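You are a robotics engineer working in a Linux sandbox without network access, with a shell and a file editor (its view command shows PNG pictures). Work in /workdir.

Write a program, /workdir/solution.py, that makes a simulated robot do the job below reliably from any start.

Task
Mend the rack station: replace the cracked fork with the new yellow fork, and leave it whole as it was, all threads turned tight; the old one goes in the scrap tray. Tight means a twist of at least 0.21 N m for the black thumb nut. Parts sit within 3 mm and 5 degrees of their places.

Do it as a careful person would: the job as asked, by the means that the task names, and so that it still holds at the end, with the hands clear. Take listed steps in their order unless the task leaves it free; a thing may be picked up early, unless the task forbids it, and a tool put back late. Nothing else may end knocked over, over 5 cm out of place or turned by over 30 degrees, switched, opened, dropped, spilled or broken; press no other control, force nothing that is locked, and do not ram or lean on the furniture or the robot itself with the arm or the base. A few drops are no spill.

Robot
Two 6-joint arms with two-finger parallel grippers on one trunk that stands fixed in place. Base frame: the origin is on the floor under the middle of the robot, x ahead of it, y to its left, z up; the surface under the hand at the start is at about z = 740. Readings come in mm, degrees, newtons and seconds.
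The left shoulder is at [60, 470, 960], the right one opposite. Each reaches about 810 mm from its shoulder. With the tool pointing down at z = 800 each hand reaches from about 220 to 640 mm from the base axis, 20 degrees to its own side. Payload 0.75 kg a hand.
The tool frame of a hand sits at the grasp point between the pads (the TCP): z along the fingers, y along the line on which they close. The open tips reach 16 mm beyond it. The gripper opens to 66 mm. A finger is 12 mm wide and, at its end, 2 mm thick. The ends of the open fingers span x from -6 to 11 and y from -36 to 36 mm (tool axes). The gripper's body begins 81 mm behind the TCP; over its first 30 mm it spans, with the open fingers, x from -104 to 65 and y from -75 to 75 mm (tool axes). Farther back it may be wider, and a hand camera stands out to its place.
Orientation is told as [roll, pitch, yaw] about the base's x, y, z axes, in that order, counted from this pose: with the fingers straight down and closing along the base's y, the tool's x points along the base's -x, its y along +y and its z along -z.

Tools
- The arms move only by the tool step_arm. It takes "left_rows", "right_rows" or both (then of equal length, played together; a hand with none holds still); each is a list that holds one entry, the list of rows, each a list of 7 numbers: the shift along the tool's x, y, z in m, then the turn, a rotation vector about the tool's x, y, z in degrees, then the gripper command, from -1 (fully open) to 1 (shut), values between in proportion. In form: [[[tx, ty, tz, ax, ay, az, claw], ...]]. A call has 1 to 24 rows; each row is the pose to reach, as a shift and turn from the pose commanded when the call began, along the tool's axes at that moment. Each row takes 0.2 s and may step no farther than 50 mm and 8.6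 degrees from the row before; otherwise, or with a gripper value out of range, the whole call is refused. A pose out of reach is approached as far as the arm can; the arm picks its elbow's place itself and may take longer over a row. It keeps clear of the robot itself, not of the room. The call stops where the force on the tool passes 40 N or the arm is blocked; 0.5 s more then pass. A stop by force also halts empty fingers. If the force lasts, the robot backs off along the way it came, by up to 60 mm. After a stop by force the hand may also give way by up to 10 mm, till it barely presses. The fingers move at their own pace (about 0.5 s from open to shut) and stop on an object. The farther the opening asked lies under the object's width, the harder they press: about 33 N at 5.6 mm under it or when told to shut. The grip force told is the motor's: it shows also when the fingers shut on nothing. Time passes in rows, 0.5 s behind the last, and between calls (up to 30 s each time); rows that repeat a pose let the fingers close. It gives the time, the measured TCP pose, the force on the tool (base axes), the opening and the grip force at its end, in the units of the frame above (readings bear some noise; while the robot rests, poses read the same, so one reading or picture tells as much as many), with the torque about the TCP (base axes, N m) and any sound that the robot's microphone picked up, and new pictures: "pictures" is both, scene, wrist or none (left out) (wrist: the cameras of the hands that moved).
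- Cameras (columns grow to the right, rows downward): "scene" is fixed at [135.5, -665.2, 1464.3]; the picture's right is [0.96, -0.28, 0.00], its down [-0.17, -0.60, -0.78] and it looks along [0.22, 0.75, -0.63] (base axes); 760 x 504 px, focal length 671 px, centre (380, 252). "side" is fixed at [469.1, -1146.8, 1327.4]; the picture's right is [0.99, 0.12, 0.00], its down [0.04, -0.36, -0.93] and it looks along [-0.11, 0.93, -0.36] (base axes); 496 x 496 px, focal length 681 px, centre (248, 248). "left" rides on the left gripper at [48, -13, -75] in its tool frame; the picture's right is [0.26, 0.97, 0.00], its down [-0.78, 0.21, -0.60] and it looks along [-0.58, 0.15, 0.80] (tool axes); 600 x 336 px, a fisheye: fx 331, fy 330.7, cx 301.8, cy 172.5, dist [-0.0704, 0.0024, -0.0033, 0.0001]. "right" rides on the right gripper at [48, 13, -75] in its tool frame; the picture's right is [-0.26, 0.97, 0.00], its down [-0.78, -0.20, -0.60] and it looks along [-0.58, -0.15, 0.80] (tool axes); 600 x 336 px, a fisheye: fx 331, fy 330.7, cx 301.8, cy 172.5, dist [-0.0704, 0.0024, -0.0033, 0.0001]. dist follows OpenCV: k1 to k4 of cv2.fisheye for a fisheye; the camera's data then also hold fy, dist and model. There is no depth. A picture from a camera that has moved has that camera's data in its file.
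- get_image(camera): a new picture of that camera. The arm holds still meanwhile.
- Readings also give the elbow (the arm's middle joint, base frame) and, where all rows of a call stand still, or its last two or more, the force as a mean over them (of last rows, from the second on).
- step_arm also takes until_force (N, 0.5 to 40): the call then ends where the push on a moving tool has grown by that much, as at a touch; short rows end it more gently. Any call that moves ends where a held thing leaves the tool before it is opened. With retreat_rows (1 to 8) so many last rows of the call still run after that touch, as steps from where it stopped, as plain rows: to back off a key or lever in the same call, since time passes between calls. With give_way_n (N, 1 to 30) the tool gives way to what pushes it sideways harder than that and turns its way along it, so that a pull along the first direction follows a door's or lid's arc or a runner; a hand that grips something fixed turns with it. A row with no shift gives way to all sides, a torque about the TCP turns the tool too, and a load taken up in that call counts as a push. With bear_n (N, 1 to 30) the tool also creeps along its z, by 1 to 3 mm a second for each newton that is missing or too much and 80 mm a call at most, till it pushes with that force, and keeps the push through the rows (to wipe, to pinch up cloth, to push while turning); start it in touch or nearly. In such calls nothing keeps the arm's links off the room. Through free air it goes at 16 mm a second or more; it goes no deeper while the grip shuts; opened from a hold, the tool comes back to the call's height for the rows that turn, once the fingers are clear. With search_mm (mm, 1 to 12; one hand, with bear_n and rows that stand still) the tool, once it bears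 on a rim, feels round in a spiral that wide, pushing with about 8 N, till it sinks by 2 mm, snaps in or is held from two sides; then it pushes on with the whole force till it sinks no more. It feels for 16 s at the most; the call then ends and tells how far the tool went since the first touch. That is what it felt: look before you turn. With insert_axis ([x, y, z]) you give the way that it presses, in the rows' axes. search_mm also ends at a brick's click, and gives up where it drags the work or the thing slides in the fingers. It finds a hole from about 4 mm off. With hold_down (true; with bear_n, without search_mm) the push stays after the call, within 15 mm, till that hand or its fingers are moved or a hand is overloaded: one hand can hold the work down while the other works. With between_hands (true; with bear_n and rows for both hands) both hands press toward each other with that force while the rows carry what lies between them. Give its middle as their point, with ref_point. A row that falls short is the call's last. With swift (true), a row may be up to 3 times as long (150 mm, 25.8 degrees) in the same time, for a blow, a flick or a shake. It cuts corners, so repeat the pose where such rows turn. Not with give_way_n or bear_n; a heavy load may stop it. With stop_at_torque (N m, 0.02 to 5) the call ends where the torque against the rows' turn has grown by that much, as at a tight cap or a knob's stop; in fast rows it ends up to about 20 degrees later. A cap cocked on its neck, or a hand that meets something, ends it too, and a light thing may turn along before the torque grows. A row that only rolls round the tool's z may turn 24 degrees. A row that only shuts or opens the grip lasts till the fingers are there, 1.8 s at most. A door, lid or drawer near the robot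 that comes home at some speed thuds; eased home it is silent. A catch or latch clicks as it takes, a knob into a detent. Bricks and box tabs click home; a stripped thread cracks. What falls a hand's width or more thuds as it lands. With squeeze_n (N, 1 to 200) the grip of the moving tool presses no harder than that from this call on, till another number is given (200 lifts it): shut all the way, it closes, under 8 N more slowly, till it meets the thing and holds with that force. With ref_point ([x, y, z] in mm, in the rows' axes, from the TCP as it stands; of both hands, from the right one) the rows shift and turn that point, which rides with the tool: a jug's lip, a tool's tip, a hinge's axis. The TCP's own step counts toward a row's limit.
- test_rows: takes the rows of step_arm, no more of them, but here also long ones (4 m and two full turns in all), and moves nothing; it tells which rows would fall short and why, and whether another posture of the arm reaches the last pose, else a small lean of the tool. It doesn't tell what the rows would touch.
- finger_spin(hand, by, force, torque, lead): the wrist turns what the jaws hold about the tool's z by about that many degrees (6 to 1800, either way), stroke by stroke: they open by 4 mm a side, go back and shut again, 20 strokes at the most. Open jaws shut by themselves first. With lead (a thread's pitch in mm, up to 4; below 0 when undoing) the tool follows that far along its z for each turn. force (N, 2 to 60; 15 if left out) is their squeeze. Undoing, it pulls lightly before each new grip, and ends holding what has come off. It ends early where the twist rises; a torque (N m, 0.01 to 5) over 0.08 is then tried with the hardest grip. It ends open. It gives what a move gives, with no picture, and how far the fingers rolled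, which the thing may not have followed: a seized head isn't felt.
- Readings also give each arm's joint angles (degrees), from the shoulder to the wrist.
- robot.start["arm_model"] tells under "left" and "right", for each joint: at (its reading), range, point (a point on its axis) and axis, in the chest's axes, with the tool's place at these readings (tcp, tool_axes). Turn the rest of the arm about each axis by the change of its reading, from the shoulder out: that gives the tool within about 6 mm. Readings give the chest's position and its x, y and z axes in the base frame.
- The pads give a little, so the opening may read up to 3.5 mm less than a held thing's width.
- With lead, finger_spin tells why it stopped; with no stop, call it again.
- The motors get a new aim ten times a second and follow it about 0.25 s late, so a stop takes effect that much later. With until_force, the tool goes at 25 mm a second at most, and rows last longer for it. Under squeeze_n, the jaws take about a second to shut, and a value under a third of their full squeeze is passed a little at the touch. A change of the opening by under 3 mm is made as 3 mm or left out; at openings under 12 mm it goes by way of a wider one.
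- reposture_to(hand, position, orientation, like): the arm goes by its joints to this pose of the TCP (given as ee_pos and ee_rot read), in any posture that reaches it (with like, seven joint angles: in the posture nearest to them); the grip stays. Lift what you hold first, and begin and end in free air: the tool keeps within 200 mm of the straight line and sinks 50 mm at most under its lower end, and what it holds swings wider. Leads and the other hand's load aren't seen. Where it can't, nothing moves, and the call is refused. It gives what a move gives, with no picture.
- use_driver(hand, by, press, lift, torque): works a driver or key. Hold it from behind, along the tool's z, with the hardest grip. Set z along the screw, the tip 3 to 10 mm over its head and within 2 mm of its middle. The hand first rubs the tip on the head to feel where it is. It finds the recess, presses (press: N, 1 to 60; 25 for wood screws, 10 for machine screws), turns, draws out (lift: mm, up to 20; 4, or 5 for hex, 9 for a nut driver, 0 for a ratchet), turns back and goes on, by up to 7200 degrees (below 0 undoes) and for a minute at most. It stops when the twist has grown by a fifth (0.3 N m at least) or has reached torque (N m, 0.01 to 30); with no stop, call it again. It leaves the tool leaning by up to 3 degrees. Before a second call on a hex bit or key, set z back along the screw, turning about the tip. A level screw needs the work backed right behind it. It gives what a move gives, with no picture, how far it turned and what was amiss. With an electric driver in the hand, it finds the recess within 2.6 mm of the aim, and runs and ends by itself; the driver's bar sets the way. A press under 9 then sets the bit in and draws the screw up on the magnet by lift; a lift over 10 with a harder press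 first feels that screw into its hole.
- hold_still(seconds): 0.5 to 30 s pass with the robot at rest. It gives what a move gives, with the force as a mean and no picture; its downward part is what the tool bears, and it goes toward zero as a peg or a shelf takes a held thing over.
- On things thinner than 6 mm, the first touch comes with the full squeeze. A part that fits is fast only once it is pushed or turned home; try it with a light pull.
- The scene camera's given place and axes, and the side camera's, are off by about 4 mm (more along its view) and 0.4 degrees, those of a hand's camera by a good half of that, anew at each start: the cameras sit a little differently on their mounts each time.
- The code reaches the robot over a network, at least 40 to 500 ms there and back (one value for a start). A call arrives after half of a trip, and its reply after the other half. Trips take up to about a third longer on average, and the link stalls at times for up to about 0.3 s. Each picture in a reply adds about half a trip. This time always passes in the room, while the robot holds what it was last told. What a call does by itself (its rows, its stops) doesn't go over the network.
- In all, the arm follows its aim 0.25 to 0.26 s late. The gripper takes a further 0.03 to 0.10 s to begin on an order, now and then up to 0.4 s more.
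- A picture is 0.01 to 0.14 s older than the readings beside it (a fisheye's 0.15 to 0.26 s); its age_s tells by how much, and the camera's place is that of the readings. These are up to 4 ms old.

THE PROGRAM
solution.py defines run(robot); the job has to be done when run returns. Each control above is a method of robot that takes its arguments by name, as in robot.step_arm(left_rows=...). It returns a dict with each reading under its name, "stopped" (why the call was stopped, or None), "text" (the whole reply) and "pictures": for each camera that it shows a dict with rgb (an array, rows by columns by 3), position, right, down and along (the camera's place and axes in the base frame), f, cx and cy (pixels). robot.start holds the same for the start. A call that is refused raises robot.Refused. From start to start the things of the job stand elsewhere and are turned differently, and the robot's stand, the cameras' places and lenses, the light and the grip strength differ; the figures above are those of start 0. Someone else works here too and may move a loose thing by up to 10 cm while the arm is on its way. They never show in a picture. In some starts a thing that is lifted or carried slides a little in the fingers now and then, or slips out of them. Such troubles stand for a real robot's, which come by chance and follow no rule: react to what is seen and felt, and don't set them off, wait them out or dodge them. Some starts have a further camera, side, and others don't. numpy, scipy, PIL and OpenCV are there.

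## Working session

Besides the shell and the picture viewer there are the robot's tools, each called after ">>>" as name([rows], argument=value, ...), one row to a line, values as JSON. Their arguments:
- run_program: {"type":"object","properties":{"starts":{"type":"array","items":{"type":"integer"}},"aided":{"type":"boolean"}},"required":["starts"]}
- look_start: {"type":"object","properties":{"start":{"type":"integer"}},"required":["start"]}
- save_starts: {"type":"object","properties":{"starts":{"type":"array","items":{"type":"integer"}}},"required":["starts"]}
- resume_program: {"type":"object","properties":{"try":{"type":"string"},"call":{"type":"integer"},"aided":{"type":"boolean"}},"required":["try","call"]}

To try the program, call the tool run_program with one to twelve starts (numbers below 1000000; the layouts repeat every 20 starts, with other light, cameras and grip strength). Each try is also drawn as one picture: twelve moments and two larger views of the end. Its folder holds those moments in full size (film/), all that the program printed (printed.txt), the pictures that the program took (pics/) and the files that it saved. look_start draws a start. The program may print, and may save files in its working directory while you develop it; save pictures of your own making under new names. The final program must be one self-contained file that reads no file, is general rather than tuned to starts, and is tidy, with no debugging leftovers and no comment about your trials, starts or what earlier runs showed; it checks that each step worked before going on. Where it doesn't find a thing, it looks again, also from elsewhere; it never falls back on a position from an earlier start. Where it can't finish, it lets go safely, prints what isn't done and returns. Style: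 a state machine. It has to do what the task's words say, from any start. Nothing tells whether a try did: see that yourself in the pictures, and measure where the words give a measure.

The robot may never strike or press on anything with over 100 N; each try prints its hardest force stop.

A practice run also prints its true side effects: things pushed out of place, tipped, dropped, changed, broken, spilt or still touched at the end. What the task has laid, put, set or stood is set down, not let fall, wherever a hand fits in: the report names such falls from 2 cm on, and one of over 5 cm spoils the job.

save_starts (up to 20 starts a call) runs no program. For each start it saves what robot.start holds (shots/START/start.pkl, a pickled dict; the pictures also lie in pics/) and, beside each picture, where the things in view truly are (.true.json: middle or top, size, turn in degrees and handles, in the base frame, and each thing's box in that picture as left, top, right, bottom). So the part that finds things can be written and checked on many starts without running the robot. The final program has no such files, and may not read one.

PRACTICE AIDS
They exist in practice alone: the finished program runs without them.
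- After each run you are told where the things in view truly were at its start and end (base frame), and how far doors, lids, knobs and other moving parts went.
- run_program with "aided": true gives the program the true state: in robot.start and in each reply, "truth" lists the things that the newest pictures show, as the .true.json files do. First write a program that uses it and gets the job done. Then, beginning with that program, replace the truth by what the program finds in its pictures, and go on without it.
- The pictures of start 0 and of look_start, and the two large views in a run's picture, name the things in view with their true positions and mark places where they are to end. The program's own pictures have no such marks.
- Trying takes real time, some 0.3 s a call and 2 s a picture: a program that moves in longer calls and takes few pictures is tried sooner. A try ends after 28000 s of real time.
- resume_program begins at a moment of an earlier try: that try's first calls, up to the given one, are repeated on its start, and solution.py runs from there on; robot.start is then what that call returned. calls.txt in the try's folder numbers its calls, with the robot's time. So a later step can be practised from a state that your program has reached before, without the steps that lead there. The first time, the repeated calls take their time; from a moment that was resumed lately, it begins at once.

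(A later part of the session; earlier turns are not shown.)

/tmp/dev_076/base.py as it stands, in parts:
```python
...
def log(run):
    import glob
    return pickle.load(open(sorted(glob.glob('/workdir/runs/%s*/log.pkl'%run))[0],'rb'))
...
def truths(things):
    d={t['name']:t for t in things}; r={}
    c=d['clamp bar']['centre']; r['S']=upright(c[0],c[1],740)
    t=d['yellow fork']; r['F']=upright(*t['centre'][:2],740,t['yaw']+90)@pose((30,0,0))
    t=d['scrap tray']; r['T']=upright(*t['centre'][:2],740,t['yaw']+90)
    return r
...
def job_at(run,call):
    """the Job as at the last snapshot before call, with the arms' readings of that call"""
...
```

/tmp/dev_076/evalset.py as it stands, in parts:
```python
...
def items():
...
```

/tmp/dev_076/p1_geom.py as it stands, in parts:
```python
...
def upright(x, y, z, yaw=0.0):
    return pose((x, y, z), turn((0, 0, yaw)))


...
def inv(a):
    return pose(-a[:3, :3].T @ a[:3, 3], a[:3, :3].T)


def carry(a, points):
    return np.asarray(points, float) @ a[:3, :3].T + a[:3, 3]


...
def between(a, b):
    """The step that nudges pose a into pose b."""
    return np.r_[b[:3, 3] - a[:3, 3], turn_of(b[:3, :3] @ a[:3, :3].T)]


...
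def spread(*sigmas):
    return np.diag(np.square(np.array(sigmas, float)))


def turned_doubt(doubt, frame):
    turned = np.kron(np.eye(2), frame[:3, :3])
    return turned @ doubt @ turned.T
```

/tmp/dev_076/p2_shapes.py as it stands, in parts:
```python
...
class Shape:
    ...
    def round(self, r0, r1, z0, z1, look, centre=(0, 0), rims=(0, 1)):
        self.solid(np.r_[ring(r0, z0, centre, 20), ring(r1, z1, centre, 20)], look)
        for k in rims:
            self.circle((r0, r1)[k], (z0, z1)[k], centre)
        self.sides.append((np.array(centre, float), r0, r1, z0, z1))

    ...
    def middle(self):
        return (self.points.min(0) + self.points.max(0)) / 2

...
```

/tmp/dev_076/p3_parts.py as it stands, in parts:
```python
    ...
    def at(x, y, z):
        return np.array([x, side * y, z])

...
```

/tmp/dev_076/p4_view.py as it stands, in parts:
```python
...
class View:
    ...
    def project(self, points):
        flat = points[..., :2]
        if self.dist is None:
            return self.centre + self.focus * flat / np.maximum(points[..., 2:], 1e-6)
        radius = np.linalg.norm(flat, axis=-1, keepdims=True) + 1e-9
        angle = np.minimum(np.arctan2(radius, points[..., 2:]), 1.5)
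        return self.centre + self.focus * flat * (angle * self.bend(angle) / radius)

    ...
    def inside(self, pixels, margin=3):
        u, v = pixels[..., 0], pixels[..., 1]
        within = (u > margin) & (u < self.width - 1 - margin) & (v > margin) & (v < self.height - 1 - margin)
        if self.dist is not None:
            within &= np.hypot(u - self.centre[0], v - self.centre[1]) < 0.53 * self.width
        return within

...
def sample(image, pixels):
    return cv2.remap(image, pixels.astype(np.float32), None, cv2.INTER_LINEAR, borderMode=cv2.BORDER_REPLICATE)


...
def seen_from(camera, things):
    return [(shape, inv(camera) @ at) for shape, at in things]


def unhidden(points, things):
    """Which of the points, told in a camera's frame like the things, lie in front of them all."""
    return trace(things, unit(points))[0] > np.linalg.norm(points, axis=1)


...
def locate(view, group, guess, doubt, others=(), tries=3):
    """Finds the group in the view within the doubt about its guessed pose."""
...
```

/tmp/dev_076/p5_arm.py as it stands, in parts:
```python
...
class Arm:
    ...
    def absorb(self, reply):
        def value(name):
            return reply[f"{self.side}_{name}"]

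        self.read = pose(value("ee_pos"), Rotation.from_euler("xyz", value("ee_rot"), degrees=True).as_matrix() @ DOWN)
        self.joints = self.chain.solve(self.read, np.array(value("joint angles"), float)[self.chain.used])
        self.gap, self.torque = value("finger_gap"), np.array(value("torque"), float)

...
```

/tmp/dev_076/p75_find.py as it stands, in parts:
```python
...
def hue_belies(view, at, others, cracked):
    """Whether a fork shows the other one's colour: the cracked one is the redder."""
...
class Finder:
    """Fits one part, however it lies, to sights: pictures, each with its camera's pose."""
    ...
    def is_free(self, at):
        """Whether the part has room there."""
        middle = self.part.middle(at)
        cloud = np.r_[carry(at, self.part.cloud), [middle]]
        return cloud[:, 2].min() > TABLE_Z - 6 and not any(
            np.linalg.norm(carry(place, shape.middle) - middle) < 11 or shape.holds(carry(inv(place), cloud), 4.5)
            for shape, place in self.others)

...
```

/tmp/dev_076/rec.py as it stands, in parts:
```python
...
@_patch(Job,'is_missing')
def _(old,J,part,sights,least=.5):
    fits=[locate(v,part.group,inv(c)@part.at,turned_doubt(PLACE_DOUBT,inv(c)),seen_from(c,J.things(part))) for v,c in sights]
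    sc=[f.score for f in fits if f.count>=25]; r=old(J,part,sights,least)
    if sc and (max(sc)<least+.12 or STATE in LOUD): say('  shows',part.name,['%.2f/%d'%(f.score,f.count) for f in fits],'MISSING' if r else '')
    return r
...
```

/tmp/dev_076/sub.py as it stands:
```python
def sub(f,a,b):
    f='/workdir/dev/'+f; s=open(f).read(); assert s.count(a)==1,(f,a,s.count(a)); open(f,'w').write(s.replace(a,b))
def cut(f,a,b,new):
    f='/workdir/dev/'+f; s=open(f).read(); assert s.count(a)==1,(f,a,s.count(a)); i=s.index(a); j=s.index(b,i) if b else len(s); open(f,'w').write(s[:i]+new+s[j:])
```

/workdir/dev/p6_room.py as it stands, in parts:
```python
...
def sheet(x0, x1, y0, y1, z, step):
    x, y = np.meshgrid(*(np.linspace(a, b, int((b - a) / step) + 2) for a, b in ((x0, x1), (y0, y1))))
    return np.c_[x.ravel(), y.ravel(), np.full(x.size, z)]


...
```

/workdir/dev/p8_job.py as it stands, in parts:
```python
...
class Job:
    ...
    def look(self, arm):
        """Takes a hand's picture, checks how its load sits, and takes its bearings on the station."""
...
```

```bash
cd /workdir; grep -v "hint .* None" runs/077_start40/out.txt | cut -c1-190 | head -70; ls -la runs/077_start40
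```

```text
8   cpu 27.11
8 == the tool holder left grip [3] ~20 525 SEAT -> TABLE [ 28.1 270.2] t=18
33   DROP the tool holder at [-115   36   86]
35   SETBACK Setback('the tool holder has left the hand')
35 RECOVER
37 SEARCH
44   see r 0.80 521 [ 8.9 -1.6 -2.2 -0.7  0.2 -0.1]
49   shows the yellow fork ['0.06/156', '0.06/296'] MISSING
66   shows the yellow fork ['0.06/156', '0.06/296', '0.03/298', '0.03/272', '0.08/277'] 
71   hint 3 (array([-201,  136,   19]), 101) 27s
80   ident 3 0.67 [-200  135   20] tip 103 true-belief [1 0 1] yaw -59 tilt 104/77 34s
80   FOUND the tool holder ASTRAY
80   truth ['yellow fork [-111  141    7] yaw 15 tilt 0', 'empty tool holder [-200  135   21] yaw -163 tilt 104', 'scrap tray [ -15 -200   12] yaw -90 tilt 0']
80   cpu 145.25
80 == the right nut right grip [] ~0 586 SEAT -> TABLE [-148.9 -166. ] t=234
133   held 0.82 58 [-0.1 -0.  -0.8 -0.1 -2.5 -0. ] true-belief [0 0 1] yaw 0 tilt 2/2
151 == the left nut left grip [] ~0 599 SEAT -> TABLE [ -0.9 135. ] t=405
218 == the clamp bar left grip [2] ~14 592 SEAT -> TABLE [ -1.4 195. ] t=564
257   cpu 29.47
257 == the cracked fork right grip [0] ~20 564 SEAT -> TRAY [  12.4 -204.8] t=651
273   DROP the cracked fork at [  1 -40 120]
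275   SETBACK Setback('the cracked fork has left the hand')
275 RECOVER
277 SEARCH
282   shows the yellow fork ['0.00/0', '0.08/297'] MISSING
299   shows the yellow fork ['0.00/0', '0.08/297', '0.01/212', '0.05/187', '0.10/187'] 
299   hint 1 (array([-121,  -10,    8]), 179) 24s
313   ident 3 0.81 [-121  -10    6] tip 180 true-belief [ 1 -1  1] yaw 74 tilt 180/0 61s
313   FOUND the cracked fork ASTRAY
313   truth ['yellow fork [-111  141    7] yaw 15 tilt 0', 'empty tool holder [-200  135   21] yaw -163 tilt 104', 'cracked fork [-120  -11    7] yaw -89 tilt 180', 'scrap tray [ -15 -200   
313   cpu 94.72
313 == the cracked fork right grip lay 180 leans 0 0 ~0 713 ASTRAY -> TRAY [ -47.6 -205.1] t=822
338   tray 0.99 60 [-2.   3.8  1.6] 
346 SEARCH
357   hint 5 (array([ -22, -203,   22]), 177) 32s
365   ident 3 0.20 [ -28 -199   38] tip 42 true-belief [ 13   2 -28] yaw 1 tilt 180/42 55s
374   hint 9 (array([ -14, -138,   77]), 84) 19s
394   ident 3 0.16 [ -20 -163   11] tip 180 true-belief [  5 -34   0] yaw -8 tilt 180/0 48s
398   hint 10 (array([ -42, -148,   51]), 87) 19s
412   ident 3 0.25 [ -40 -177   10] tip 0 true-belief [ 25 -21   1] yaw -90 tilt 180/0 50s
429   SETBACK DeadEnd('the cracked fork is nowhere to be seen')
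429   truth ['yellow fork [-111  141    7] yaw 15 tilt 0', 'empty tool holder [-200  135   21] yaw -163 tilt 104', 'cracked fork [ -15 -198   11] yaw -88 tilt 180']
429 RECOVER
429 SEARCH
439   hint 5 (array([ -22, -203,   21]), 177) 28s
446   ident 3 0.29 [ -38 -223   10] tip 0 true-belief [24 26  0] yaw -90 tilt 180/0 48s
455   hint 9 (array([ -18, -138,   77]), 85) 19s
472   ident 3 0.22 [ -49 -175   49] tip 37 true-belief [ 34 -23 -38] yaw 86 tilt 180/37 43s
475   hint 10 (array([ -35, -148,   51]), 93) 22s
488   see r 0.80 654 [ 2.3  0.4 -0.2  0.   0.7  0.1]
490   ident 3 0.26 [ -40 -176   10] tip 0 true-belief [ 26 -21   0] yaw 90 tilt 180/0 44s
506   SETBACK DeadEnd('the cracked fork is nowhere to be seen')
506   truth ['yellow fork [-111  141    7] yaw 15 tilt 0', 'empty tool holder [-200  135   21] yaw -163 tilt 104', 'cracked fork [ -15 -198   11] yaw -88 tilt 180']
506 RECOVER
506 SEARCH
516   hint 5 (array([ -22, -203,   21]), 177) 25s
523   ident 3 0.29 [ -38 -223   10] tip 0 true-belief [24 26  0] yaw -90 tilt 180/0 47s
532   hint 9 (array([ -14, -138,   77]), 84) 19s
552   ident 3 0.18 [ -20 -161   13] tip 178 true-belief [  5 -36  -2] yaw -4 tilt 180/2 47s
555   hint 10 (array([ -31, -149,   51]), 93) 20s
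571   ident 3 0.25 [ -40 -176   11] tip 180 true-belief [ 25 -22   0] yaw -26 tilt 180/0 46s
587   SETBACK DeadEnd('the cracked fork is nowhere to be seen')
587   truth ['yellow fork [-111  141    7] yaw 15 tilt 0', 'empty tool holder [-200  135   21] yaw -163 tilt 104', 'cracked fork [ -15 -198   11] yaw -88 tilt 180']
587 RECOVER
587 RETIRE
588 END t=2562 setbacks 30 ['the cracked fork', 'the yellow fork', 'the clamp bar', 'the left nut', 'the right nut', 'the tool holder']
total 136024
drwxr-xr-x   4 agent agent      4096 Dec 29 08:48 .
drwxr-xr-x 186 agent agent      4096 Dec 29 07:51 ..
-rw-r--r--   1 agent agent     12582 Jan  1  1970 calls.txt
drwxr-xr-x   2 agent agent      4096 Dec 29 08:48 film
-rw-r--r--   1 agent agent   1463565 Jan  1  1970 film.png
-rw-r--r--   1 agent agent     16651 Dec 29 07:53 ground.png
-rw-r--r--   1 agent agent 100223184 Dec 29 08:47 log.pkl
-rw-r--r--   1 agent agent      5183 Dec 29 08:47 out.txt
drwxr-xr-x   2 agent agent     12288 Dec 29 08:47 pics
-rw-r--r--   1 agent agent       573 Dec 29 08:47 printed.txt
-rw-r--r--   1 agent agent  37400566 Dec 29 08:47 snaps.pkl
-rw-r--r--   1 agent agent    119102 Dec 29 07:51 solution.py
```

```bash
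cd /workdir && for s in 42 44 46 48 51; do echo "--- $s"; grep -v "hint .* None\|cpu\|held\|see [lr]\|RECOVER\|SEARCH\|RUN_DOWN\|TIGHTEN\|LOWER_ON\|placed" runs/077_start$s/out.txt | grep -v "SEAT -> SEAT" | cut -c1-170 | head -48; done
```

```text
--- 42
12 == the tool holder left grip [0] ~0 547 SEAT -> TABLE [-148.3  241. ] t=33
60 == the right nut right grip [] ~7 597 SEAT -> TABLE [-151.5 -209. ] t=130
136 == the left nut left grip [] ~0 556 SEAT -> TABLE [-44.2 120.3] t=292
207 == the clamp bar left grip [2] ~14 549 SEAT -> TABLE [-104.2  120.7] t=436
248 == the cracked fork right grip [4] ~32 584 SEAT -> TRAY [  11.5 -204.7] t=504
273   tray 1.00 15 [-0.   3.8 -0.1] 
280 == the yellow fork left grip [0] ~20 530 TABLE -> SEAT [0. 0.] t=561
314 == the clamp bar left grip [2] ~14 549 TABLE -> SEAT [0. 0.] t=628
334   DROP the clamp bar at [-94 108  79]
336   SETBACK Setback('the clamp bar has left the hand')
344   shows the left nut ['0.12/86', '0.00/49'] MISSING
380   shows the left nut ['0.12/86', '0.00/49', '0.07/81', '0.11/92', '0.00/91'] 
380   hint 1 (array([-62, 115,   3]), 5) 11s
396   ident 3 0.83 [-63 113   5] tip 0 true-belief [0 1 1] yaw 0 tilt 180/0 32s
396   FOUND the clamp bar TABLE
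396   truth ['clamp bar [-64 114   6] yaw -107 tilt 180', 'black thumb nut [-10 119   9] yaw -36 tilt 0']
396 == the clamp bar left grip lay 0 leans 40 40 ~40 515 TABLE -> TABLE [-104.2  120.7] t=790
433   shows the left nut ['0.00/86', '0.06/66'] MISSING
441   shows the left nut ['0.00/86', '0.06/66', '0.00/86', '0.09/91', '0.00/91'] 
441   hint 1 (array([-101,  119,    3]), 5) 7s
472   ident 3 0.83 [-102  119    5] tip 0  26s
472   FOUND the clamp bar TABLE
472   truth []
472 == the clamp bar left grip [2] ~14 549 TABLE -> SEAT [0. 0.] t=963
506 == the left nut left grip [3] ~24 471 TABLE -> SEAT [-0. 48.] t=1053
514   nut 0.14 85 None 
516   nut 0.33 72 None 
516   SETBACK Setback('the left nut is not where it was')
524   hint 1 (array([-11, 119,  15]), 37) 7s
535   ident 3 0.81 [-10 119   8] tip 0 true-belief [0 0 1] yaw 0 tilt 0/0 12s
535   FOUND the left nut TABLE
535   truth ['clamp bar [ 1 -1 90] yaw -90 tilt 180']
535 == the left nut left grip [3] ~24 471 TABLE -> SEAT [-0. 48.] t=1113
606 == the right nut right grip [2] ~24 535 TABLE -> SEAT [ -0. -48.] t=1254
620   DROP the right nut at [ -48 -111   40]
622   SETBACK Setback('the right nut has left the hand')
630   hint 2 (array([-20,  46, 130]), 121) 9s
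640   ident 3 0.54 [ 7 82 11] tip 40 true-belief [ -7 -34  96] yaw 0 tilt 0/40 15s
644   hint 5 (array([  0, -83,  12]), 46) 9s
656   ident 3 0.32 [ 23 -43  84] tip 3 true-belief [-24  92  24] yaw 0 tilt 0/3 15s
671   FOUND the right nut ASTRAY
671   truth ['clamp bar [ 1 -1 90] yaw -90 tilt 180', 'black thumb nut [ -39 -133   14] yaw -3 tilt 90']
671   SETBACK DeadEnd('no hand can move the right nut')
671   SETBACK DeadEnd('no hand can move the right nut')
671   SETBACK DeadEnd('no hand can move the right nut')
671 RETIRE
672 END t=1513 setbacks 31 ['the right nut', 'the tool holder']
--- 44
8 == the tool holder right grip [0] ~0 551 SEAT -> TABLE [-150.9 -284.5] t=20
25   DROP the tool holder at [-130   -4   19]
27   SETBACK Setback('the tool holder has left the hand')
38   shows the right nut ['0.62/94', '0.00/0'] 
38   shows the left nut ['0.00/0', '0.59/94'] 
38   hint 2 (array([-178, -108,   19]), 103) 31s
43   ident 3 0.69 [-178 -107   20] tip 104 true-belief [3 0 1] yaw 79 tilt 104/76 35s
43   FOUND the tool holder ASTRAY
43   truth ['empty tool holder [-176 -107   21] yaw -5 tilt 104', 'scrap tray [ -15 -200   12] yaw -90 tilt 0']
43 == the right nut right grip [] ~0 546 SEAT -> TABLE [-90.3 -89.7] t=145
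101   SETBACK Setback('the right nut has left the hand')
109   hint 1 (array([ -7,  38, 114]), 86) 9s
120   ident 3 0.16 [-17  37 121] tip 48 true-belief [ 17  11 -17] yaw 0 tilt 0/48 25s
123   hint 3 (array([ -26, -125,   25]), 151) 9s
133   ident 3 0.30 [ -17 -129   12] tip 180 true-belief [-3  1  3] yaw 0 tilt 90/0 20s
152   hint 9 (array([ 0, 77, 12]), 80) 8s
175   ident 3 0.41 [-11  73  12] tip 90 true-belief [ 12 -26  92] yaw 0 tilt 0/90 18s
183   hint 12 (array([  3, -85,  12]), 43) 7s
190   ident 3 0.45 [-11 -73   9] tip 89 true-belief [ -9 -56   6] yaw 0 tilt 90/89 17s
204   SETBACK DeadEnd('the right nut is nowhere to be seen')
204   truth ['empty tool holder [-176 -107   21] yaw -5 tilt 104', 'black thumb nut [ -21 -129   15] yaw -34 tilt 90', 'scrap tray [ -15 -203   12] yaw -89 tilt 0']
211   hint 1 (array([ -8,  37, 116]), 89) 9s
222   ident 3 0.26 [-37  10 109] tip 47 true-belief [37 37 -5] yaw 0 tilt 0/47 24s
224   hint 3 (array([ -26, -125,   25]), 151) 8s
235   ident 3 0.32 [ -23 -127   20] tip 150 true-belief [ 2 -1 -6] yaw 0 tilt 90/30 19s
253   hint 9 (array([ 0, 77, 12]), 80) 8s
276   ident 3 0.39 [-11  77   9] tip 80 true-belief [ 11 -29  95] yaw 0 tilt 0/80 15s
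285   hint 12 (array([  3, -84,  13]), 42) 7s
292   ident 3 0.35 [-12 -71  11] tip 90 true-belief [ -9 -58   3] yaw 0 tilt 90/90 16s
304   SETBACK DeadEnd('the right nut is nowhere to be seen')
304   truth ['empty tool holder [-176 -107   21] yaw -5 tilt 104', 'black thumb nut [ -21 -129   15] yaw -34 tilt 90', 'scrap tray [ -15 -203   12] yaw -89 tilt 0']
311   hint 1 (array([ -13, -126,    8]), 179) 7s
332   ident 3 0.53 [ -21 -129   15] tip 90 true-belief [1 1 0] yaw 0 tilt 90/90 16s
334   hint 3 (array([-14,  45, 124]), 179) 8s
345   ident 3 0.35 [ 7 76 14] tip 90 true-belief [ -8 -28  91] yaw 0 tilt 0/90 20s
358   hint 9 (array([ 0, 77, 11]), 80) 6s
380   ident 3 0.50 [-10  79  13] tip 109 true-belief [ 10 -31  92] yaw 0 tilt 0/71 14s
385   FOUND the right nut ASTRAY
385   truth ['empty tool holder [-176 -107   21] yaw -5 tilt 104', 'black thumb nut [ -21 -129   15] yaw -34 tilt 90', 'scrap tray [ -15 -203   12] yaw -89 tilt 0']
385 == the right nut right grip lay 95 leans 32 7 ~78 460 ASTRAY -> TABLE [-69.7 -89.2] t=1472
421   hint 1 (array([ -63, -121,   14]), 91) 7s
439   ident 3 0.73 [ -63 -121   15] tip 91 true-belief [1 1 0] yaw 0 tilt 90/89 16s
439   FOUND the right nut ASTRAY
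439   truth ['empty tool holder [-176 -107   21] yaw -5 tilt 104', 'black thumb nut [ -63 -121   15] yaw 87 tilt 90', 'scrap tray [ -15 -204   12] yaw -89 tilt 0']
439 == the left nut left grip [] ~0 557 SEAT -> TABLE [ 30.5 149.9] t=1600
496   DROP the left nut at [ 12 110  52]
498   SETBACK Setback('the left nut has left the hand')
507   hint 1 (array([ 18, 105,  12]), 34) 5s
--- 46
6 == the tool holder left grip [0] ~0 519 SEAT -> TABLE [-135.4  224.8] t=18
54 == the right nut left grip [] ~0 598 SEAT -> TABLE [-90.2  89.8] t=137
122 == the left nut left grip [] ~0 532 SEAT -> TABLE [ 29.7 150.1] t=292
201 == the clamp bar left grip [2] ~14 525 SEAT -> TABLE [-150.2   89.7] t=468
241 == the cracked fork left grip [0] ~20 500 SEAT -> TABLE [-104.8  -90.2] t=546
277 == the cracked fork right grip [4] ~32 620 TABLE -> TRAY [   9.9 -205.3] t=620
295   DROP the cracked fork at [ -14 -187   41]
297   SETBACK Setback('the cracked fork has left the hand')
305   hint 1 (array([ -50, -175,   11]), 0) 37s
313   ident 3 0.86 [ -49 -174   10] tip 0 true-belief [0 1 1] yaw 0 tilt 0/0 62s
313   FOUND the cracked fork TRAY
313   truth ['scrap tray [ -15 -200   12] yaw -90 tilt 0']
313 == the yellow fork left grip [0] ~20 500 TABLE -> SEAT [0. 0.] t=742
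324   new 0.96 136 [ 0.6 -3.5 -0.2] 
362 == the clamp bar left grip [2] ~14 525 TABLE -> SEAT [0. 0.] t=876
401 == the left nut left grip [0] ~0 533 TABLE -> SEAT [ 0. 48.] t=955
485 == the right nut left grip [3] ~24 513 TABLE -> SEAT [  0. -48.] t=1135
647 == the tool holder left grip [0] ~0 519 TABLE -> SEAT [-60.   0.] t=1474
658 SLIDE_IN
759 INSPECT
773 RETIRE
774 END t=1729 setbacks 1 
--- 48
8 == the tool holder right grip [0] ~0 473 SEAT -> TABLE [-149.3 -285.3] t=18
60 == the right nut right grip [] ~0 478 SEAT -> TABLE [-89.8 -90.2] t=121
128 == the left nut right grip [] ~0 546 SEAT -> TABLE [-134.9  -45.3] t=252
202 == the clamp bar left grip [4] ~28 591 SEAT -> TABLE [ -0.6 255. ] t=391
240 == the cracked fork right grip [0] ~20 450 SEAT -> TRAY [  13.5 -199.4] t=461
267 == the yellow fork left grip [4] ~32 620 TABLE -> TABLE [-92.3  74.9] t=507
283   SETBACK Setback('the yellow fork has left the hand')
291   hint 1 (array([ -8, 155,   6]), 1) 19s
308   ident 3 0.07 [-33 166   7] tip 180 true-belief [-65   7   0] yaw -83 tilt 0/0 29s
313   hint 5 (array([-99, 173,   6]), 1) 19s
322   ident 3 0.80 [-99 173   7] tip 0 true-belief [ 1 -1 -1] yaw 0 tilt 0/0 47s
322   FOUND the yellow fork TABLE
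322   truth []
322 == the yellow fork right grip [12] ~10 500 TABLE -> SEAT [0. 0.] t=736
355 == the clamp bar left grip [4] ~28 591 TABLE -> SEAT [0. 0.] t=818
380   DROP the clamp bar at [  6 107 122]
382   SETBACK Setback('the clamp bar has left the hand')
395   hint 1 (array([ 16, 126,   4]), 2) 13s
402   ident 3 0.84 [ 16 126   5] tip 0 true-belief [ 0 -1  1] yaw -1 tilt 0/0 32s
402   FOUND the clamp bar TABLE
402   truth []
402 == the clamp bar left grip lay 0 leans 0 0 ~0 692 TABLE -> TABLE [ 29.5 225.1] t=930
441   hint 1 (array([ 29, 225,   4]), 7) 8s
458   ident 3 0.79 [ 30 224   5] tip 0 true-belief [ 0 -1  0] yaw 0 tilt 0/0 25s
458   FOUND the clamp bar TABLE
458   truth []
458 == the clamp bar left grip [4] ~28 591 TABLE -> SEAT [0. 0.] t=1074
493 == the left nut right grip [0] ~0 550 TABLE -> SEAT [ 0. 48.] t=1159
564 == the right nut right grip [0] ~0 482 TABLE -> SEAT [ -0. -48.] t=1284
719 == the tool holder right grip [0] ~0 473 TABLE -> SEAT [-60.   0.] t=1551
731 SLIDE_IN
826 INSPECT
835 RETIRE
836 END t=1746 setbacks 3 
--- 51
9 == the tool holder right grip [0] ~0 513 SEAT -> TABLE [-150.5 -284.7] t=21
62 == the right nut right grip [] ~0 514 SEAT -> TABLE [-135.2 -104.8] t=126
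130 == the left nut right grip [] ~0 586 SEAT -> TABLE [-135.1  -44.8] t=257
192   DROP the left nut at [-99 -23  97]
194   SETBACK Setback('the left nut has left the hand')
202   hint 1 (array([-89,  -8,   8]), 1) 9s
218   ident 3 0.82 [-89  -7   9] tip 0 true-belief [1 0 0] yaw 0 tilt 0/0 24s
218   FOUND the left nut TABLE
218   truth []
218 == the clamp bar left grip [4] ~28 554 SEAT -> TABLE [-74.6 225.1] t=455
243   DROP the clamp bar at [-52 146  63]
245   SETBACK Setback('the clamp bar has left the hand')
253   hint 1 (array([-40, 140,   6]), 11) 11s
272   ident 3 0.78 [-41 139   5] tip 1 true-belief [0 1 1] yaw 0 tilt 0/1 44s
272   FOUND the clamp bar TABLE
272   truth []
272 == the cracked fork right grip [0] ~20 491 SEAT -> TRAY [  13.7 -200.7] t=607
300 == the yellow fork left grip [14] ~8 599 TABLE -> TABLE [-114.6  103.5] t=685
305   new 0.93 138 [ 4.   0.3 -1.2] 
315   settle 6 [-0.5  1.2 -0.9  0.2  0.  -0.1]
335 == the yellow fork right grip [2] ~0 526 TABLE -> SEAT [0. 0.] t=756
374 == the clamp bar left grip [4] ~28 554 TABLE -> SEAT [0. 0.] t=832
392   settle 6 [ 0.7 -0.6  1.3 -0.1 -0.  -0.1]
411 == the left nut left grip [3] ~24 517 TABLE -> SEAT [ 0. 48.] t=910
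421   nut 0.00 84 None 
421   SETBACK Setback('the left nut is not where it was')
433   hint 1 (array([-161,  -13,   11]), 6) 8s
445   ident 3 0.82 [-160  -13    9] tip 0 true-belief [-1  0  0] yaw 0 tilt 0/0 17s
445   FOUND the left nut TABLE
445   truth []
445 == the left nut left grip [3] ~24 517 TABLE -> SEAT [ 0. 48.] t=989
529 == the right nut right grip [0] ~0 517 TABLE -> SEAT [  0. -48.] t=1174
692 == the tool holder right grip [0] ~0 513 TABLE -> SEAT [-60.   0.] t=1460
706 SLIDE_IN
803 INSPECT
812 RETIRE
813 END t=1675 setbacks 3 
```

```bash
cd /workdir && python - <<'E'
import sys; sys.path.insert(0,'dev')
from sub import *
sub('rec.py','''def _(old,J,part,sights,least=.5):
''','''def _(old,J,part,sights,least=.5):
    sights=list(sights)
''')
E
cat >> dev/base.py <<'E'
def sights_of(run,a,b):
    """Job at the snapshot a, and {call:(view,camera)} of the hand pictures up to b"""
    J,_=job_at(run,a); L=log(run); out={}; truth={}
    J.S0=truths(L[0][2]['truth'])['S'] if {'yellow fork','scrap tray'}<={t['name'] for t in L[0][2]['truth']} else upright(*[t for t in L[0][2]['truth'] if t['name']=='clamp bar'][0]['centre'][:2],740)
    for i in range(a+1,b+1):
        n,k,r=L[i]
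        if 'left_ee_pos' in r:
            for arm in J.arms: arm.absorb(r)
        if n=='get_image' and k['camera'] in('left','right'):
            arm=J.arms[k['camera']=='right']; J.robot.get_image=lambda camera:r; out[i]=(J.look(arm),arm.camera); out[i][0].raw=r['pictures'][k['camera']]['rgb']; out[i][0].truth=r.get('truth')
    return J,out
E
cat dev/model0.py | tail -40; sed -n 1,280p dev/p4_view.py
```

```text
            if k not in cache:
                q=dict(par)
                if name: q[name]+=.2
                cache[k]=build(q,extra)
            return cache[k]
        for view,key,extra in items:
            at=poses[key]; G=B(None,extra); E=Edges(view,G,at)
            if len(E.points)<5: continue
            way,q=E.match(at,reach,blur); w=E.weights*q/(1+(way/(.3*reach))**2)**2*.5
            J=np.zeros((len(way),n)); o=len(free)+6*keys.index(key); Jp=jac(view,at,E.points,E.normals); J[:,o:o+6]=Jp
            P0,T0=allpts(G,at); i0=cKDTree(P0).query(E.points)[1]
            for j,name in enumerate(free):
                P1,T1=allpts(B(name,extra),at)
                if len(P1)==len(P0): d=P1[i0]-E.points
                else:
                    i1=cKDTree(np.c_[P1,5*T1]).query(np.c_[E.points,5*T0[i0]])[1]; d=P1[i1]-E.points
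                tt=T0[i0]; d-=np.sum(d*tt,1)[:,None]*tt
                J[:,j]=np.sum((d@at[:3,:3].T)*Jp[:,:3],1)/.2
            H+=J.T@(J*w[:,None]); g+=J.T@(w*way); tot.append(np.sum(q*(np.abs(way)<1))/q.sum())
        for j,name in enumerate(free): H[j,j]+=1/psig**2; g[j]+=(par0[name]-par[name])/psig**2
        for i,k in enumerate(keys):
            o=len(free)+6*i; I=np.linalg.inv(prior[k][1]); H[o:o+6,o:o+6]+=I; g[o:o+6]+=I@between(poses[k],prior[k][0])
        x=np.linalg.solve(H,g)
        for j,name in enumerate(free): par[name]+=x[j]
        for i,k in enumerate(keys): poses[k]=nudge(poses[k],x[len(free)+6*i:][:6])
        if verbose: print(reach,'inl %.2f'%np.mean(tot))
    sd=np.sqrt(np.diag(np.linalg.inv(H)))
    print(', '.join('%s=%.2f(%.2f)'%(k,par[k],s) for k,s in zip(free,sd)))
    return par
def plot(series,out,cols=2,W=800,H=300):
    ims=[]
    for title,ys in series:
        im=np.full((H,W,3),255,np.uint8); al=np.concatenate(ys); lo,hi=al.min(),al.max()+1e-9
        for g in np.linspace(lo,hi,5):
            y=int(H-20-(g-lo)/(hi-lo)*(H-40)); cv2.line(im,(0,y),(W,y),(220,220,220)); cv2.putText(im,'%.2f'%g,(2,y),0,.4,(0,0,0))
        for y,c in zip(ys,[(200,0,0),(0,0,220),(0,150,0),(0,0,0)]):
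            p=np.c_[np.linspace(45,W-10,len(y)),H-20-(np.array(y)-lo)/(hi-lo)*(H-40)].astype(np.int32); cv2.polylines(im,[p],False,c,1,cv2.LINE_AA)
            for u in p: cv2.circle(im,tuple(u.tolist()),2,c,-1)
        cv2.putText(im,title,(60,14),0,.5,(0,0,0)); ims.append(im)
    mont(ims,out,cols)
# --------------------------------------------------------------------------
# Pictures, and the fitting of shapes to the edges in them
# --------------------------------------------------------------------------

class View:
    """One picture with its lens. Poses of things are told in the camera's frame."""

    def __init__(self, picture):
        self.rgb = np.asarray(picture["rgb"], np.float32)
        self.focus = np.array([picture["f"], picture.get("fy", picture["f"])], float)
        self.centre = np.array([picture["cx"], picture["cy"]], float)
        self.dist = np.array(picture["dist"], float) if picture.get("model") == "fisheye" else None
        u, _, v = np.linalg.svd(np.array([picture["right"], picture["down"], picture["along"]], float).T)
        self.told = pose(picture["position"], u @ v)
        self.height, self.width = self.rgb.shape[:2]
        red, green, blue = np.moveaxis(self.rgb, 2, 0)
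        self.planes = np.dstack([0.35 * red + 0.5 * green + 0.15 * blue, (red + green) / 2 - blue, red - green])
        self.light = cv2.GaussianBlur(self.planes[..., 0], (0, 0), 6)
        self.glare = cv2.dilate(cv2.GaussianBlur(self.rgb.min(2), (0, 0), 1.5), np.ones((5, 5))) > 240
        self.slopes = {}
        self.blockers = []

    def bend(self, angle):
        square = angle * angle
        k = self.dist
        return 1 + square * (k[0] + square * (k[1] + square * (k[2] + square * k[3])))

    def project(self, points):
        flat = points[..., :2]
        if self.dist is None:
            return self.centre + self.focus * flat / np.maximum(points[..., 2:], 1e-6)
        radius = np.linalg.norm(flat, axis=-1, keepdims=True) + 1e-9
        angle = np.minimum(np.arctan2(radius, points[..., 2:]), 1.5)
        return self.centre + self.focus * flat * (angle * self.bend(angle) / radius)

    def rays(self, pixels):
        flat = (np.asarray(pixels, float) - self.centre) / self.focus
        if self.dist is None:
            return unit(np.concatenate([flat, np.ones_like(flat[..., :1])], -1))
        radius = np.linalg.norm(flat, axis=-1, keepdims=True) + 1e-9
        angle = radius
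        for _ in range(8):
            angle = radius / self.bend(np.minimum(angle, 1.4))
        return np.concatenate([flat * np.sin(angle) / radius, np.cos(angle)], -1)

    def inside(self, pixels, margin=3):
        u, v = pixels[..., 0], pixels[..., 1]
        within = (u > margin) & (u < self.width - 1 - margin) & (v > margin) & (v < self.height - 1 - margin)
        if self.dist is not None:
            within &= np.hypot(u - self.centre[0], v - self.centre[1]) < 0.53 * self.width
        return within

    def glaring(self, pixels):
        u, v = np.clip(np.round(pixels), 0, (self.width - 1, self.height - 1)).astype(int).T
        return self.glare[v, u]

    def gradients(self, blur):
        smooth = cv2.GaussianBlur(self.planes, (0, 0), blur)
        return [cv2.Sobel(smooth, cv2.CV_32F, 1 - k, k) * (blur + 1) for k in (0, 1)]

    def slope(self, blur):
        """Colour gradients, across and down, against how bright and how busy the picture is around them."""
        if blur not in self.slopes:
            across, down = self.gradients(blur)
            busy = np.sqrt(cv2.GaussianBlur(np.sum(across ** 2 + down ** 2, axis=2), (0, 0), 5))
            scale = 40 / (busy + 0.3 * self.light + 60)[..., None]
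            self.slopes[blur] = across * scale, down * scale
        return self.slopes[blur]


def sample(image, pixels):
    return cv2.remap(image, pixels.astype(np.float32), None, cv2.INTER_LINEAR, borderMode=cv2.BORDER_REPLICATE)


def trace(things, rays, shrink=0.0, up=UP, backdrop=GROUND):
    """The distance and look of the nearest of the things, each a shape and its pose, along rays from the camera."""
    depth = np.full(len(rays), np.inf)
    looks = np.tile(np.array(backdrop, float), (len(rays), 1))
    for shape, at in things:
        reach, look = shape.hit(inv(at)[:3, 3], rays @ at[:3, :3], shrink, up @ at[:3, :3])
        nearer = reach < depth
        depth[nearer], looks[nearer] = reach[nearer], look[nearer]
    return depth, looks


def seen_from(camera, things):
    return [(shape, inv(camera) @ at) for shape, at in things]


def unhidden(points, things):
    """Which of the points, told in a camera's frame like the things, lie in front of them all."""
    return trace(things, unit(points))[0] > np.linalg.norm(points, axis=1)


class Edges:
    """The edges of a group of things that show in a view, and the contrast to expect across each."""

    def __init__(self, view, group, at, others=(), whole=False, backdrop=GROUND):
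        self.view = view
        things = [(shape, at @ place) for shape, place in group]
        points, tangents = [], []
        for shape, place in things:
            own_points, own_tangents = shape.edges_from(inv(place)[:3, 3])
            points.append(carry(place, own_points))
            tangents.append(own_tangents @ place[:3, :3].T)
        points, tangents = np.concatenate(points), np.concatenate(tangents)
        pixels = view.project(points)
        along = view.project(points + 0.1 * tangents) - pixels
        distance = np.linalg.norm(points, axis=1)
        keep = (view.inside(pixels) | whole) & (points[:, 2] > 10)
        keep &= np.linalg.norm(along, axis=1) > 0.025 * view.focus[0] / distance
        things += list(others)
        index = np.flatnonzero(keep)
        index = index[trace(things, unit(points[index]), 0.3)[0] > distance[index] - 0.5]
        points, pixels, distance = points[index], pixels[index], distance[index]
        normals = unit(along[index])[:, ::-1] * (1, -1)
        up = view.told[2, :3]
        sides = [trace(things, view.rays(pixels + 1.3 * k * normals), 0, up, backdrop)[1] for k in (-1, 1)]
        for k, looks in () if whole else zip((-1, 1), sides):
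            looks[view.glaring(pixels + 4 * k * normals) & (looks[:, 0] > 105)] = GLARE
        contrast = (sides[1] - sides[0])[:, :3]
        size, unsure = np.linalg.norm(contrast, axis=1), np.hypot(sides[0][:, 3], sides[1][:, 3])
        keep = size > 22
        for offset in () if whole else ((4, 0), (-4, 0), (0, 4), (0, -4)):
            keep &= trace(view.blockers, view.rays(pixels + offset))[0] > distance
        self.points = carry(inv(at), points[keep])
        self.normals = normals[keep]
        self.colours = unit(contrast[keep])
        self.signed = (size > unsure)[keep]
        self.weights = np.minimum(np.maximum(size, 0.7 * unsure)[keep] / 80, 1.0)

    def thin(self, count):
        index = np.unique(np.linspace(0, len(self.points) - 1, count).astype(int))
        self.points, self.normals = self.points[index], self.normals[index]
        self.colours, self.signed, self.weights = self.colours[index], self.signed[index], self.weights[index]

    def response(self, pixels, blur):
        """How strongly the expected edges show at pixels, an array of edges by places."""
        across, down = (sample(slope, pixels) for slope in self.view.slope(blur))
        right, below = self.normals.T[:, :, None, None]
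        over, along = across * right + down * below, across * below - down * right
        colours = np.where(self.signed[:, None, None], self.colours[:, None], unit(over))
        return np.sum(over * colours, 2) - 0.5 * np.abs(np.sum(along * colours, 2))

    def match(self, at, reach, blur):
        """The way to the likeliest edge along each normal, in pixels, and the trust in it."""
        pixels = self.view.project(carry(at, self.points))
        steps = np.arange(-reach - 0.5, reach + 0.75, 0.5)
        profile = self.response(pixels[:, None] + steps[None, :, None] * self.normals[:, None], blur)
        left, middle, right = profile[:, :-2], profile[:, 1:-1], profile[:, 2:]
        quality = np.where((middle >= left) & (middle > right) & (middle > 8), middle / (np.abs(middle) + 40), 0)
        best = (quality * np.exp(-0.5 * (steps[1:-1] / (0.7 * reach)) ** 2)).argmax(1)
        pick = np.arange(len(best)), best
        shift = 0.25 * (left[pick] - right[pick]) / np.minimum(left[pick] - 2 * middle[pick] + right[pick], -1e-6)
        return steps[1:-1][best] + np.clip(shift, -0.5, 0.5), quality[pick]

    def score(self, at):
        """The share of the expected edges that are found in place."""
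        if len(self.points) < 8:
            return 0.0
        way, quality = self.match(at, 2.5, 0.8)
        return float(np.sum(self.weights * np.minimum(quality * 2, 1) * np.exp(-0.5 * (way / 1.2) ** 2))
                     / self.weights.sum())


def image_motion(view, at, points):
    """How the points' pixels move with a nudge of their pose: points by 2 by 6."""
    placed = carry(at, points)
    pixels = view.project(placed)
    shift = np.stack([(view.project(placed + 0.05 * axis) - pixels) / 0.05 for axis in np.eye(3)], -1)
    return np.concatenate([shift, np.radians(1) * np.cross((placed - at[:3, 3])[:, None], shift)], -1)


class Fit:
    """Where a group lies in the camera's frame, how sure that is, and how well its edges show."""

    def __init__(self, at, doubt, score=0.0, count=0):
        self.at, self.doubt, self.score, self.count = at, doubt, score, count


def refine(view, group, at, guess, doubt, others=(), reaches=(6, 4, 3, 2.5, 2.5)):
    """Draws the group from the pose at on to the nearest edges; guess and doubt are what was known before."""
    known = np.linalg.inv(doubt)
    edges, stiffness = None, known
    for k, reach in enumerate(reaches):
        if k % 2 == 0:
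            edges = Edges(view, group, at, others)
        if len(edges.points) < 8:
            return Fit(guess, doubt)
        way, quality = edges.match(at, reach, max(0.8, reach / 4))
        motion = np.einsum("nij,ni->nj", image_motion(view, at, edges.points), edges.normals)
        pull, step = known @ between(at, guess), np.zeros(6)
        for width in (0.7, 0.45, 0.35):
            weight = 0.6 * edges.weights * quality / (1 + ((way - motion @ step) / (width * reach)) ** 2) ** 2
            stiffness = known + motion.T @ (motion * weight[:, None])
            step = np.linalg.solve(stiffness, pull + motion.T @ (weight * way))
        at = nudge(at, step)
    return Fit(at, np.linalg.inv(stiffness), edges.score(at), len(edges.points))


def locate(view, group, guess, doubt, others=(), tries=3):
    """Finds the group in the view within the doubt about its guessed pose."""
    edges = Edges(view, group, guess, others)
    if len(edges.points) < 8:
        return Fit(guess, doubt)
    random = np.random.default_rng(0)
    edges.thin(160)
    pixels = view.project(carry(guess, edges.points))
    root = np.linalg.cholesky(doubt)
    motion = image_motion(view, guess, edges.points) @ root
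    _, sizes, axes = np.linalg.svd(motion.reshape(-1, 6) / np.sqrt(len(pixels)), full_matrices=False)
    if sizes[0] < 1.5:
        return refine(view, group, guess, guess, doubt, others)
    motion = motion @ axes.T
    count = int(np.clip(20 * np.prod(np.maximum(sizes / 1.5, 1)), 300, 5000))
    pool = random.normal(0, 1.2, (count, 6)) * np.minimum(sizes / 3, 1)
    for blur, kept in ((3.0, 40), (2.0, 25), (1.2, 0)):
        found = edges.response(pixels[:, None] + np.einsum("nij,pj->npi", motion, pool), blur)
        merit = edges.weights @ (found / (np.abs(found) + 30)) / edges.weights.sum() - 0.004 * np.sum(pool ** 2, 1)
        pool = pool[np.argsort(-merit)]
        if kept:
            children = np.repeat(distinct(pool, sizes, blur, kept), 40, 0)
            children[np.arange(len(children)) % 40 > 0] += (
                random.normal(0, 1, (len(children) // 40 * 39, 6)) * np.minimum(0.7 * blur / sizes, 0.6))
            pool = children
    starts = [nudge(guess, root @ axes.T @ z) for z in distinct(pool, sizes, 4.0, tries)]
    fits = [refine(view, group, start, guess, doubt, others) for start in starts]
    known = np.linalg.inv(doubt)
    return max(fits, key=lambda f: f.score - 0.004 * between(f.at, guess) @ known @ between(f.at, guess))


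def distinct(pool, sizes, apart, count):
    """The first members of the pool that lie some pixels apart."""
    chosen = pool[:1]
    for member in pool[1:400]:
        if len(chosen) < count and np.linalg.norm((chosen - member) * sizes, axis=1).min() > apart:
            chosen = np.r_[chosen, member[None]]
    return chosen


def scan(view, camera, group, spots, yaws, others=(), tint=None, count=5):
    """Tries the group upright at all the spots and yaws. Gives the likeliest poses, the best first."""
    back = inv(camera)
    middle = carry(group[0][1], group[0][0].middle)
    centres = carry(back, spots + middle[2] * UP)
    pixels, distance = view.project(centres), np.linalg.norm(centres, axis=1)
    depth, behind = trace(seen_from(camera, others), unit(centres))
    keep = view.inside(pixels) & (depth > distance)
    if tint is not None:
        chroma = np.array(tint[1:3]) / np.linalg.norm(tint[1:3])
        tinted = view.planes[..., 1:] @ chroma / (view.planes[..., 0] + 30) > 0.2
        keep &= sample(cv2.dilate(tinted.astype(np.uint8), np.ones((7, 7))), pixels[None])[0] > 0
    spots, distance, on_red = spots[keep], distance[keep], behind[keep, 2] > RED[2] / 3
    tiles = np.unique(np.c_[np.floor(spots / (120, 120, 40)), on_red], axis=0, return_inverse=True)[1].ravel()
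    found = []
    for tile in np.unique(tiles):
        members = spots[tiles == tile]
        centre = members.mean(0)
        blur = float(np.clip(round(3.0 * view.focus[0] / distance[tiles == tile].mean()), 2, 5))
        for yaw in yaws:
            at = upright(*centre, yaw) @ pose(-middle * (1, 1, 0))
            edges = Edges(view, group, back @ at, whole=True, backdrop=RED if on_red[tiles == tile][0] else GROUND)
            if len(edges.points) < 8:
                continue
            edges.thin(70)
            pixels = view.project(carry(back, carry(at, edges.points)[:, None] + (members - centre)))
            strength = edges.response(pixels, blur) * view.inside(pixels)
            merit = edges.weights @ (strength / (np.abs(strength) + 30)) / edges.weights.sum()
            found += [(merit[k], pose(members[k] - centre) @ at) for k in np.argsort(-merit)[:12]]
    chosen, weights = [], np.array([1, 1, 1, 0, 0, 0.6])
    for _, at in sorted(found, key=lambda entry: -entry[0]):
        if len(chosen) < count and all(np.linalg.norm(between(at, other) * weights) > 12 for other in chosen):
            chosen.append(at)
    return chosen


def grid(x0, x1, y0, y1, step):
    """Spots on the table."""
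    x, y = np.meshgrid(np.arange(x0, x1, step), np.arange(y0, y1, step), indexing="ij")
    return np.stack([x, y, np.full(x.shape, TABLE_Z)], -1).reshape(-1, 3)
```

```bash
cd /workdir && head -30 dev/model0.py | cut -c1-200; cat > dev/t.py <<'E'
exec(open('/workdir/dev/base.py').read())
def true_pose(J,name,tip,truth):
    t=[t for t in truth if t['name']==name]; return t
J,S=sights_of('077_start40',346,365); p=J.kit.old_fork; F=Finder(p,J.kit,J.station)
print(list(S), p.place, carry(inv(J.station),p.middle()), p.at[2,2])
ims=[]
for c,(v,cam) in S.items():
    fit=locate(v,p.group,inv(cam)@p.at,turned_doubt(spread(3,3,3,3,3,3),inv(cam)),seen_from(cam,F.others))
    pts=carry(fit.at,sheet(-15, 15, -20, 20, 7, 6)); px=v.project(pts); sh=v.inside(px)&unhidden(pts,seen_from(cam,F.others)+v.blockers)
    l,y,r=sample(v.planes,px[None])[0][sh].mean(0) if sh.any() else (0,1,0)
    print(c,'%.2f'%fit.score,fit.count,'hue %.2f'%(r/y),int(l),int(y),int(r),hue_belies(v,fit.at,seen_from(cam,F.others),True),F.is_free(cam@fit.at),between(p.at,cam@fit.at).round(1)); ims.append(v.raw[...,::-1])
cv2.imwrite('/workdir/v/m.png',np.vstack([np.hstack(ims[-4:-2]),np.hstack(ims[-2:])]))
E
python dev/t.py
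```

```text
import sys; sys.path.insert(0,'/workdir/dev')
exec(open('/workdir/dev/p1_geom.py').read()); exec(open('/workdir/dev/p2_shapes.py').read()); exec(open('/workdir/dev/p4_view.py').read())
import pickle
from scipy.optimize import least_squares
from mont import mont
np.set_printoptions(precision=2,suppress=True,linewidth=200)
def load(run):
    L=pickle.load(open(run+'/log.pkl','rb'))
    return L,[(h,p,e) for e in L for h,p in (e[3].get('pictures') or {}).items()]
def draw(view,items,scale=2,gamma=.8):
    im=cv2.resize((255*(view.rgb/255)**gamma).astype(np.uint8),None,fx=scale,fy=scale,interpolation=cv2.INTER_CUBIC)
    for pts,col in items:
        for u in pts: cv2.circle(im,tuple(np.round(((u+.5)*scale-.5)*16).astype(int).tolist()),12,col,-1,cv2.LINE_AA,4)
    return im
def toolpose(r,h): return pose(r[h+'_ee_pos'],Rotation.from_euler('xyz',r[h+'_ee_rot'],degrees=True).as_matrix()@DOWN)
from scipy.spatial import cKDTree
def jac(view,at,points,normals):
    Q=carry(at,points); u=view.project(Q); arm=Q-at[:3,3]
    g=np.stack([np.sum((view.project(Q+.05*e)-u)*normals,1)/.05 for e in np.eye(3)],1)
    return np.c_[g,np.radians(1)*np.cross(arm,g)]
def allpts(group,at):
    P,T=[],[]
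    for sh,pl in group:
        a,b=sh.edges_from(inv(at@pl)[:3,3]); P.append(carry(pl,a)); T.append(b@pl[:3,:3].T)
    return np.concatenate(P),np.concatenate(T)
def calibrate(par,free,items,poses,prior,build,sched,psig=3.,verbose=True):
    """items: (view, key, extra); poses[key] camera<-body ; prior[key]=(pose,cov); build(par,extra)->group"""
    keys=list(poses); par=dict(par); par0=dict(par)
    for reach,blur in sched:
        n=len(free)+6*len(keys); H=np.zeros((n,n)); g=np.zeros(n); tot=[]
[351, 353, 356, 357, 360, 363, 365] Place.LOST [ -15.49 -198.58   11.73] -0.9998846524743574
351 0.83 297 hue 0.57 147 76 43 False False [-0.1 -1.4  1.4 -0.8 -0.4 -0.2]
353 0.77 302 hue 0.57 138 70 40 False False [-0.1  0.8  1.  -0.5 -0.1  0.2]
356 0.62 268 hue 0.57 154 78 44 False False [-0.3  0.3 -0.5 -1.4 -0.   0.1]
357 0.85 300 hue 0.56 163 85 47 False False [-0.1 -0.5  0.8 -0.5 -0.5 -0.4]
360 0.77 282 hue 0.57 158 84 48 False False [ 0.1  0.2  0.1 -0.8  0.2  0.1]
363 0.71 267 hue 0.59 181 91 53 False False [ 0.3 -0.8 -0.1 -0.4  0.4 -0.3]
365 0.89 249 hue 0.57 160 86 49 False False [-0.7  0.1 -0.1 -0.9  0.5 -0.2]
```

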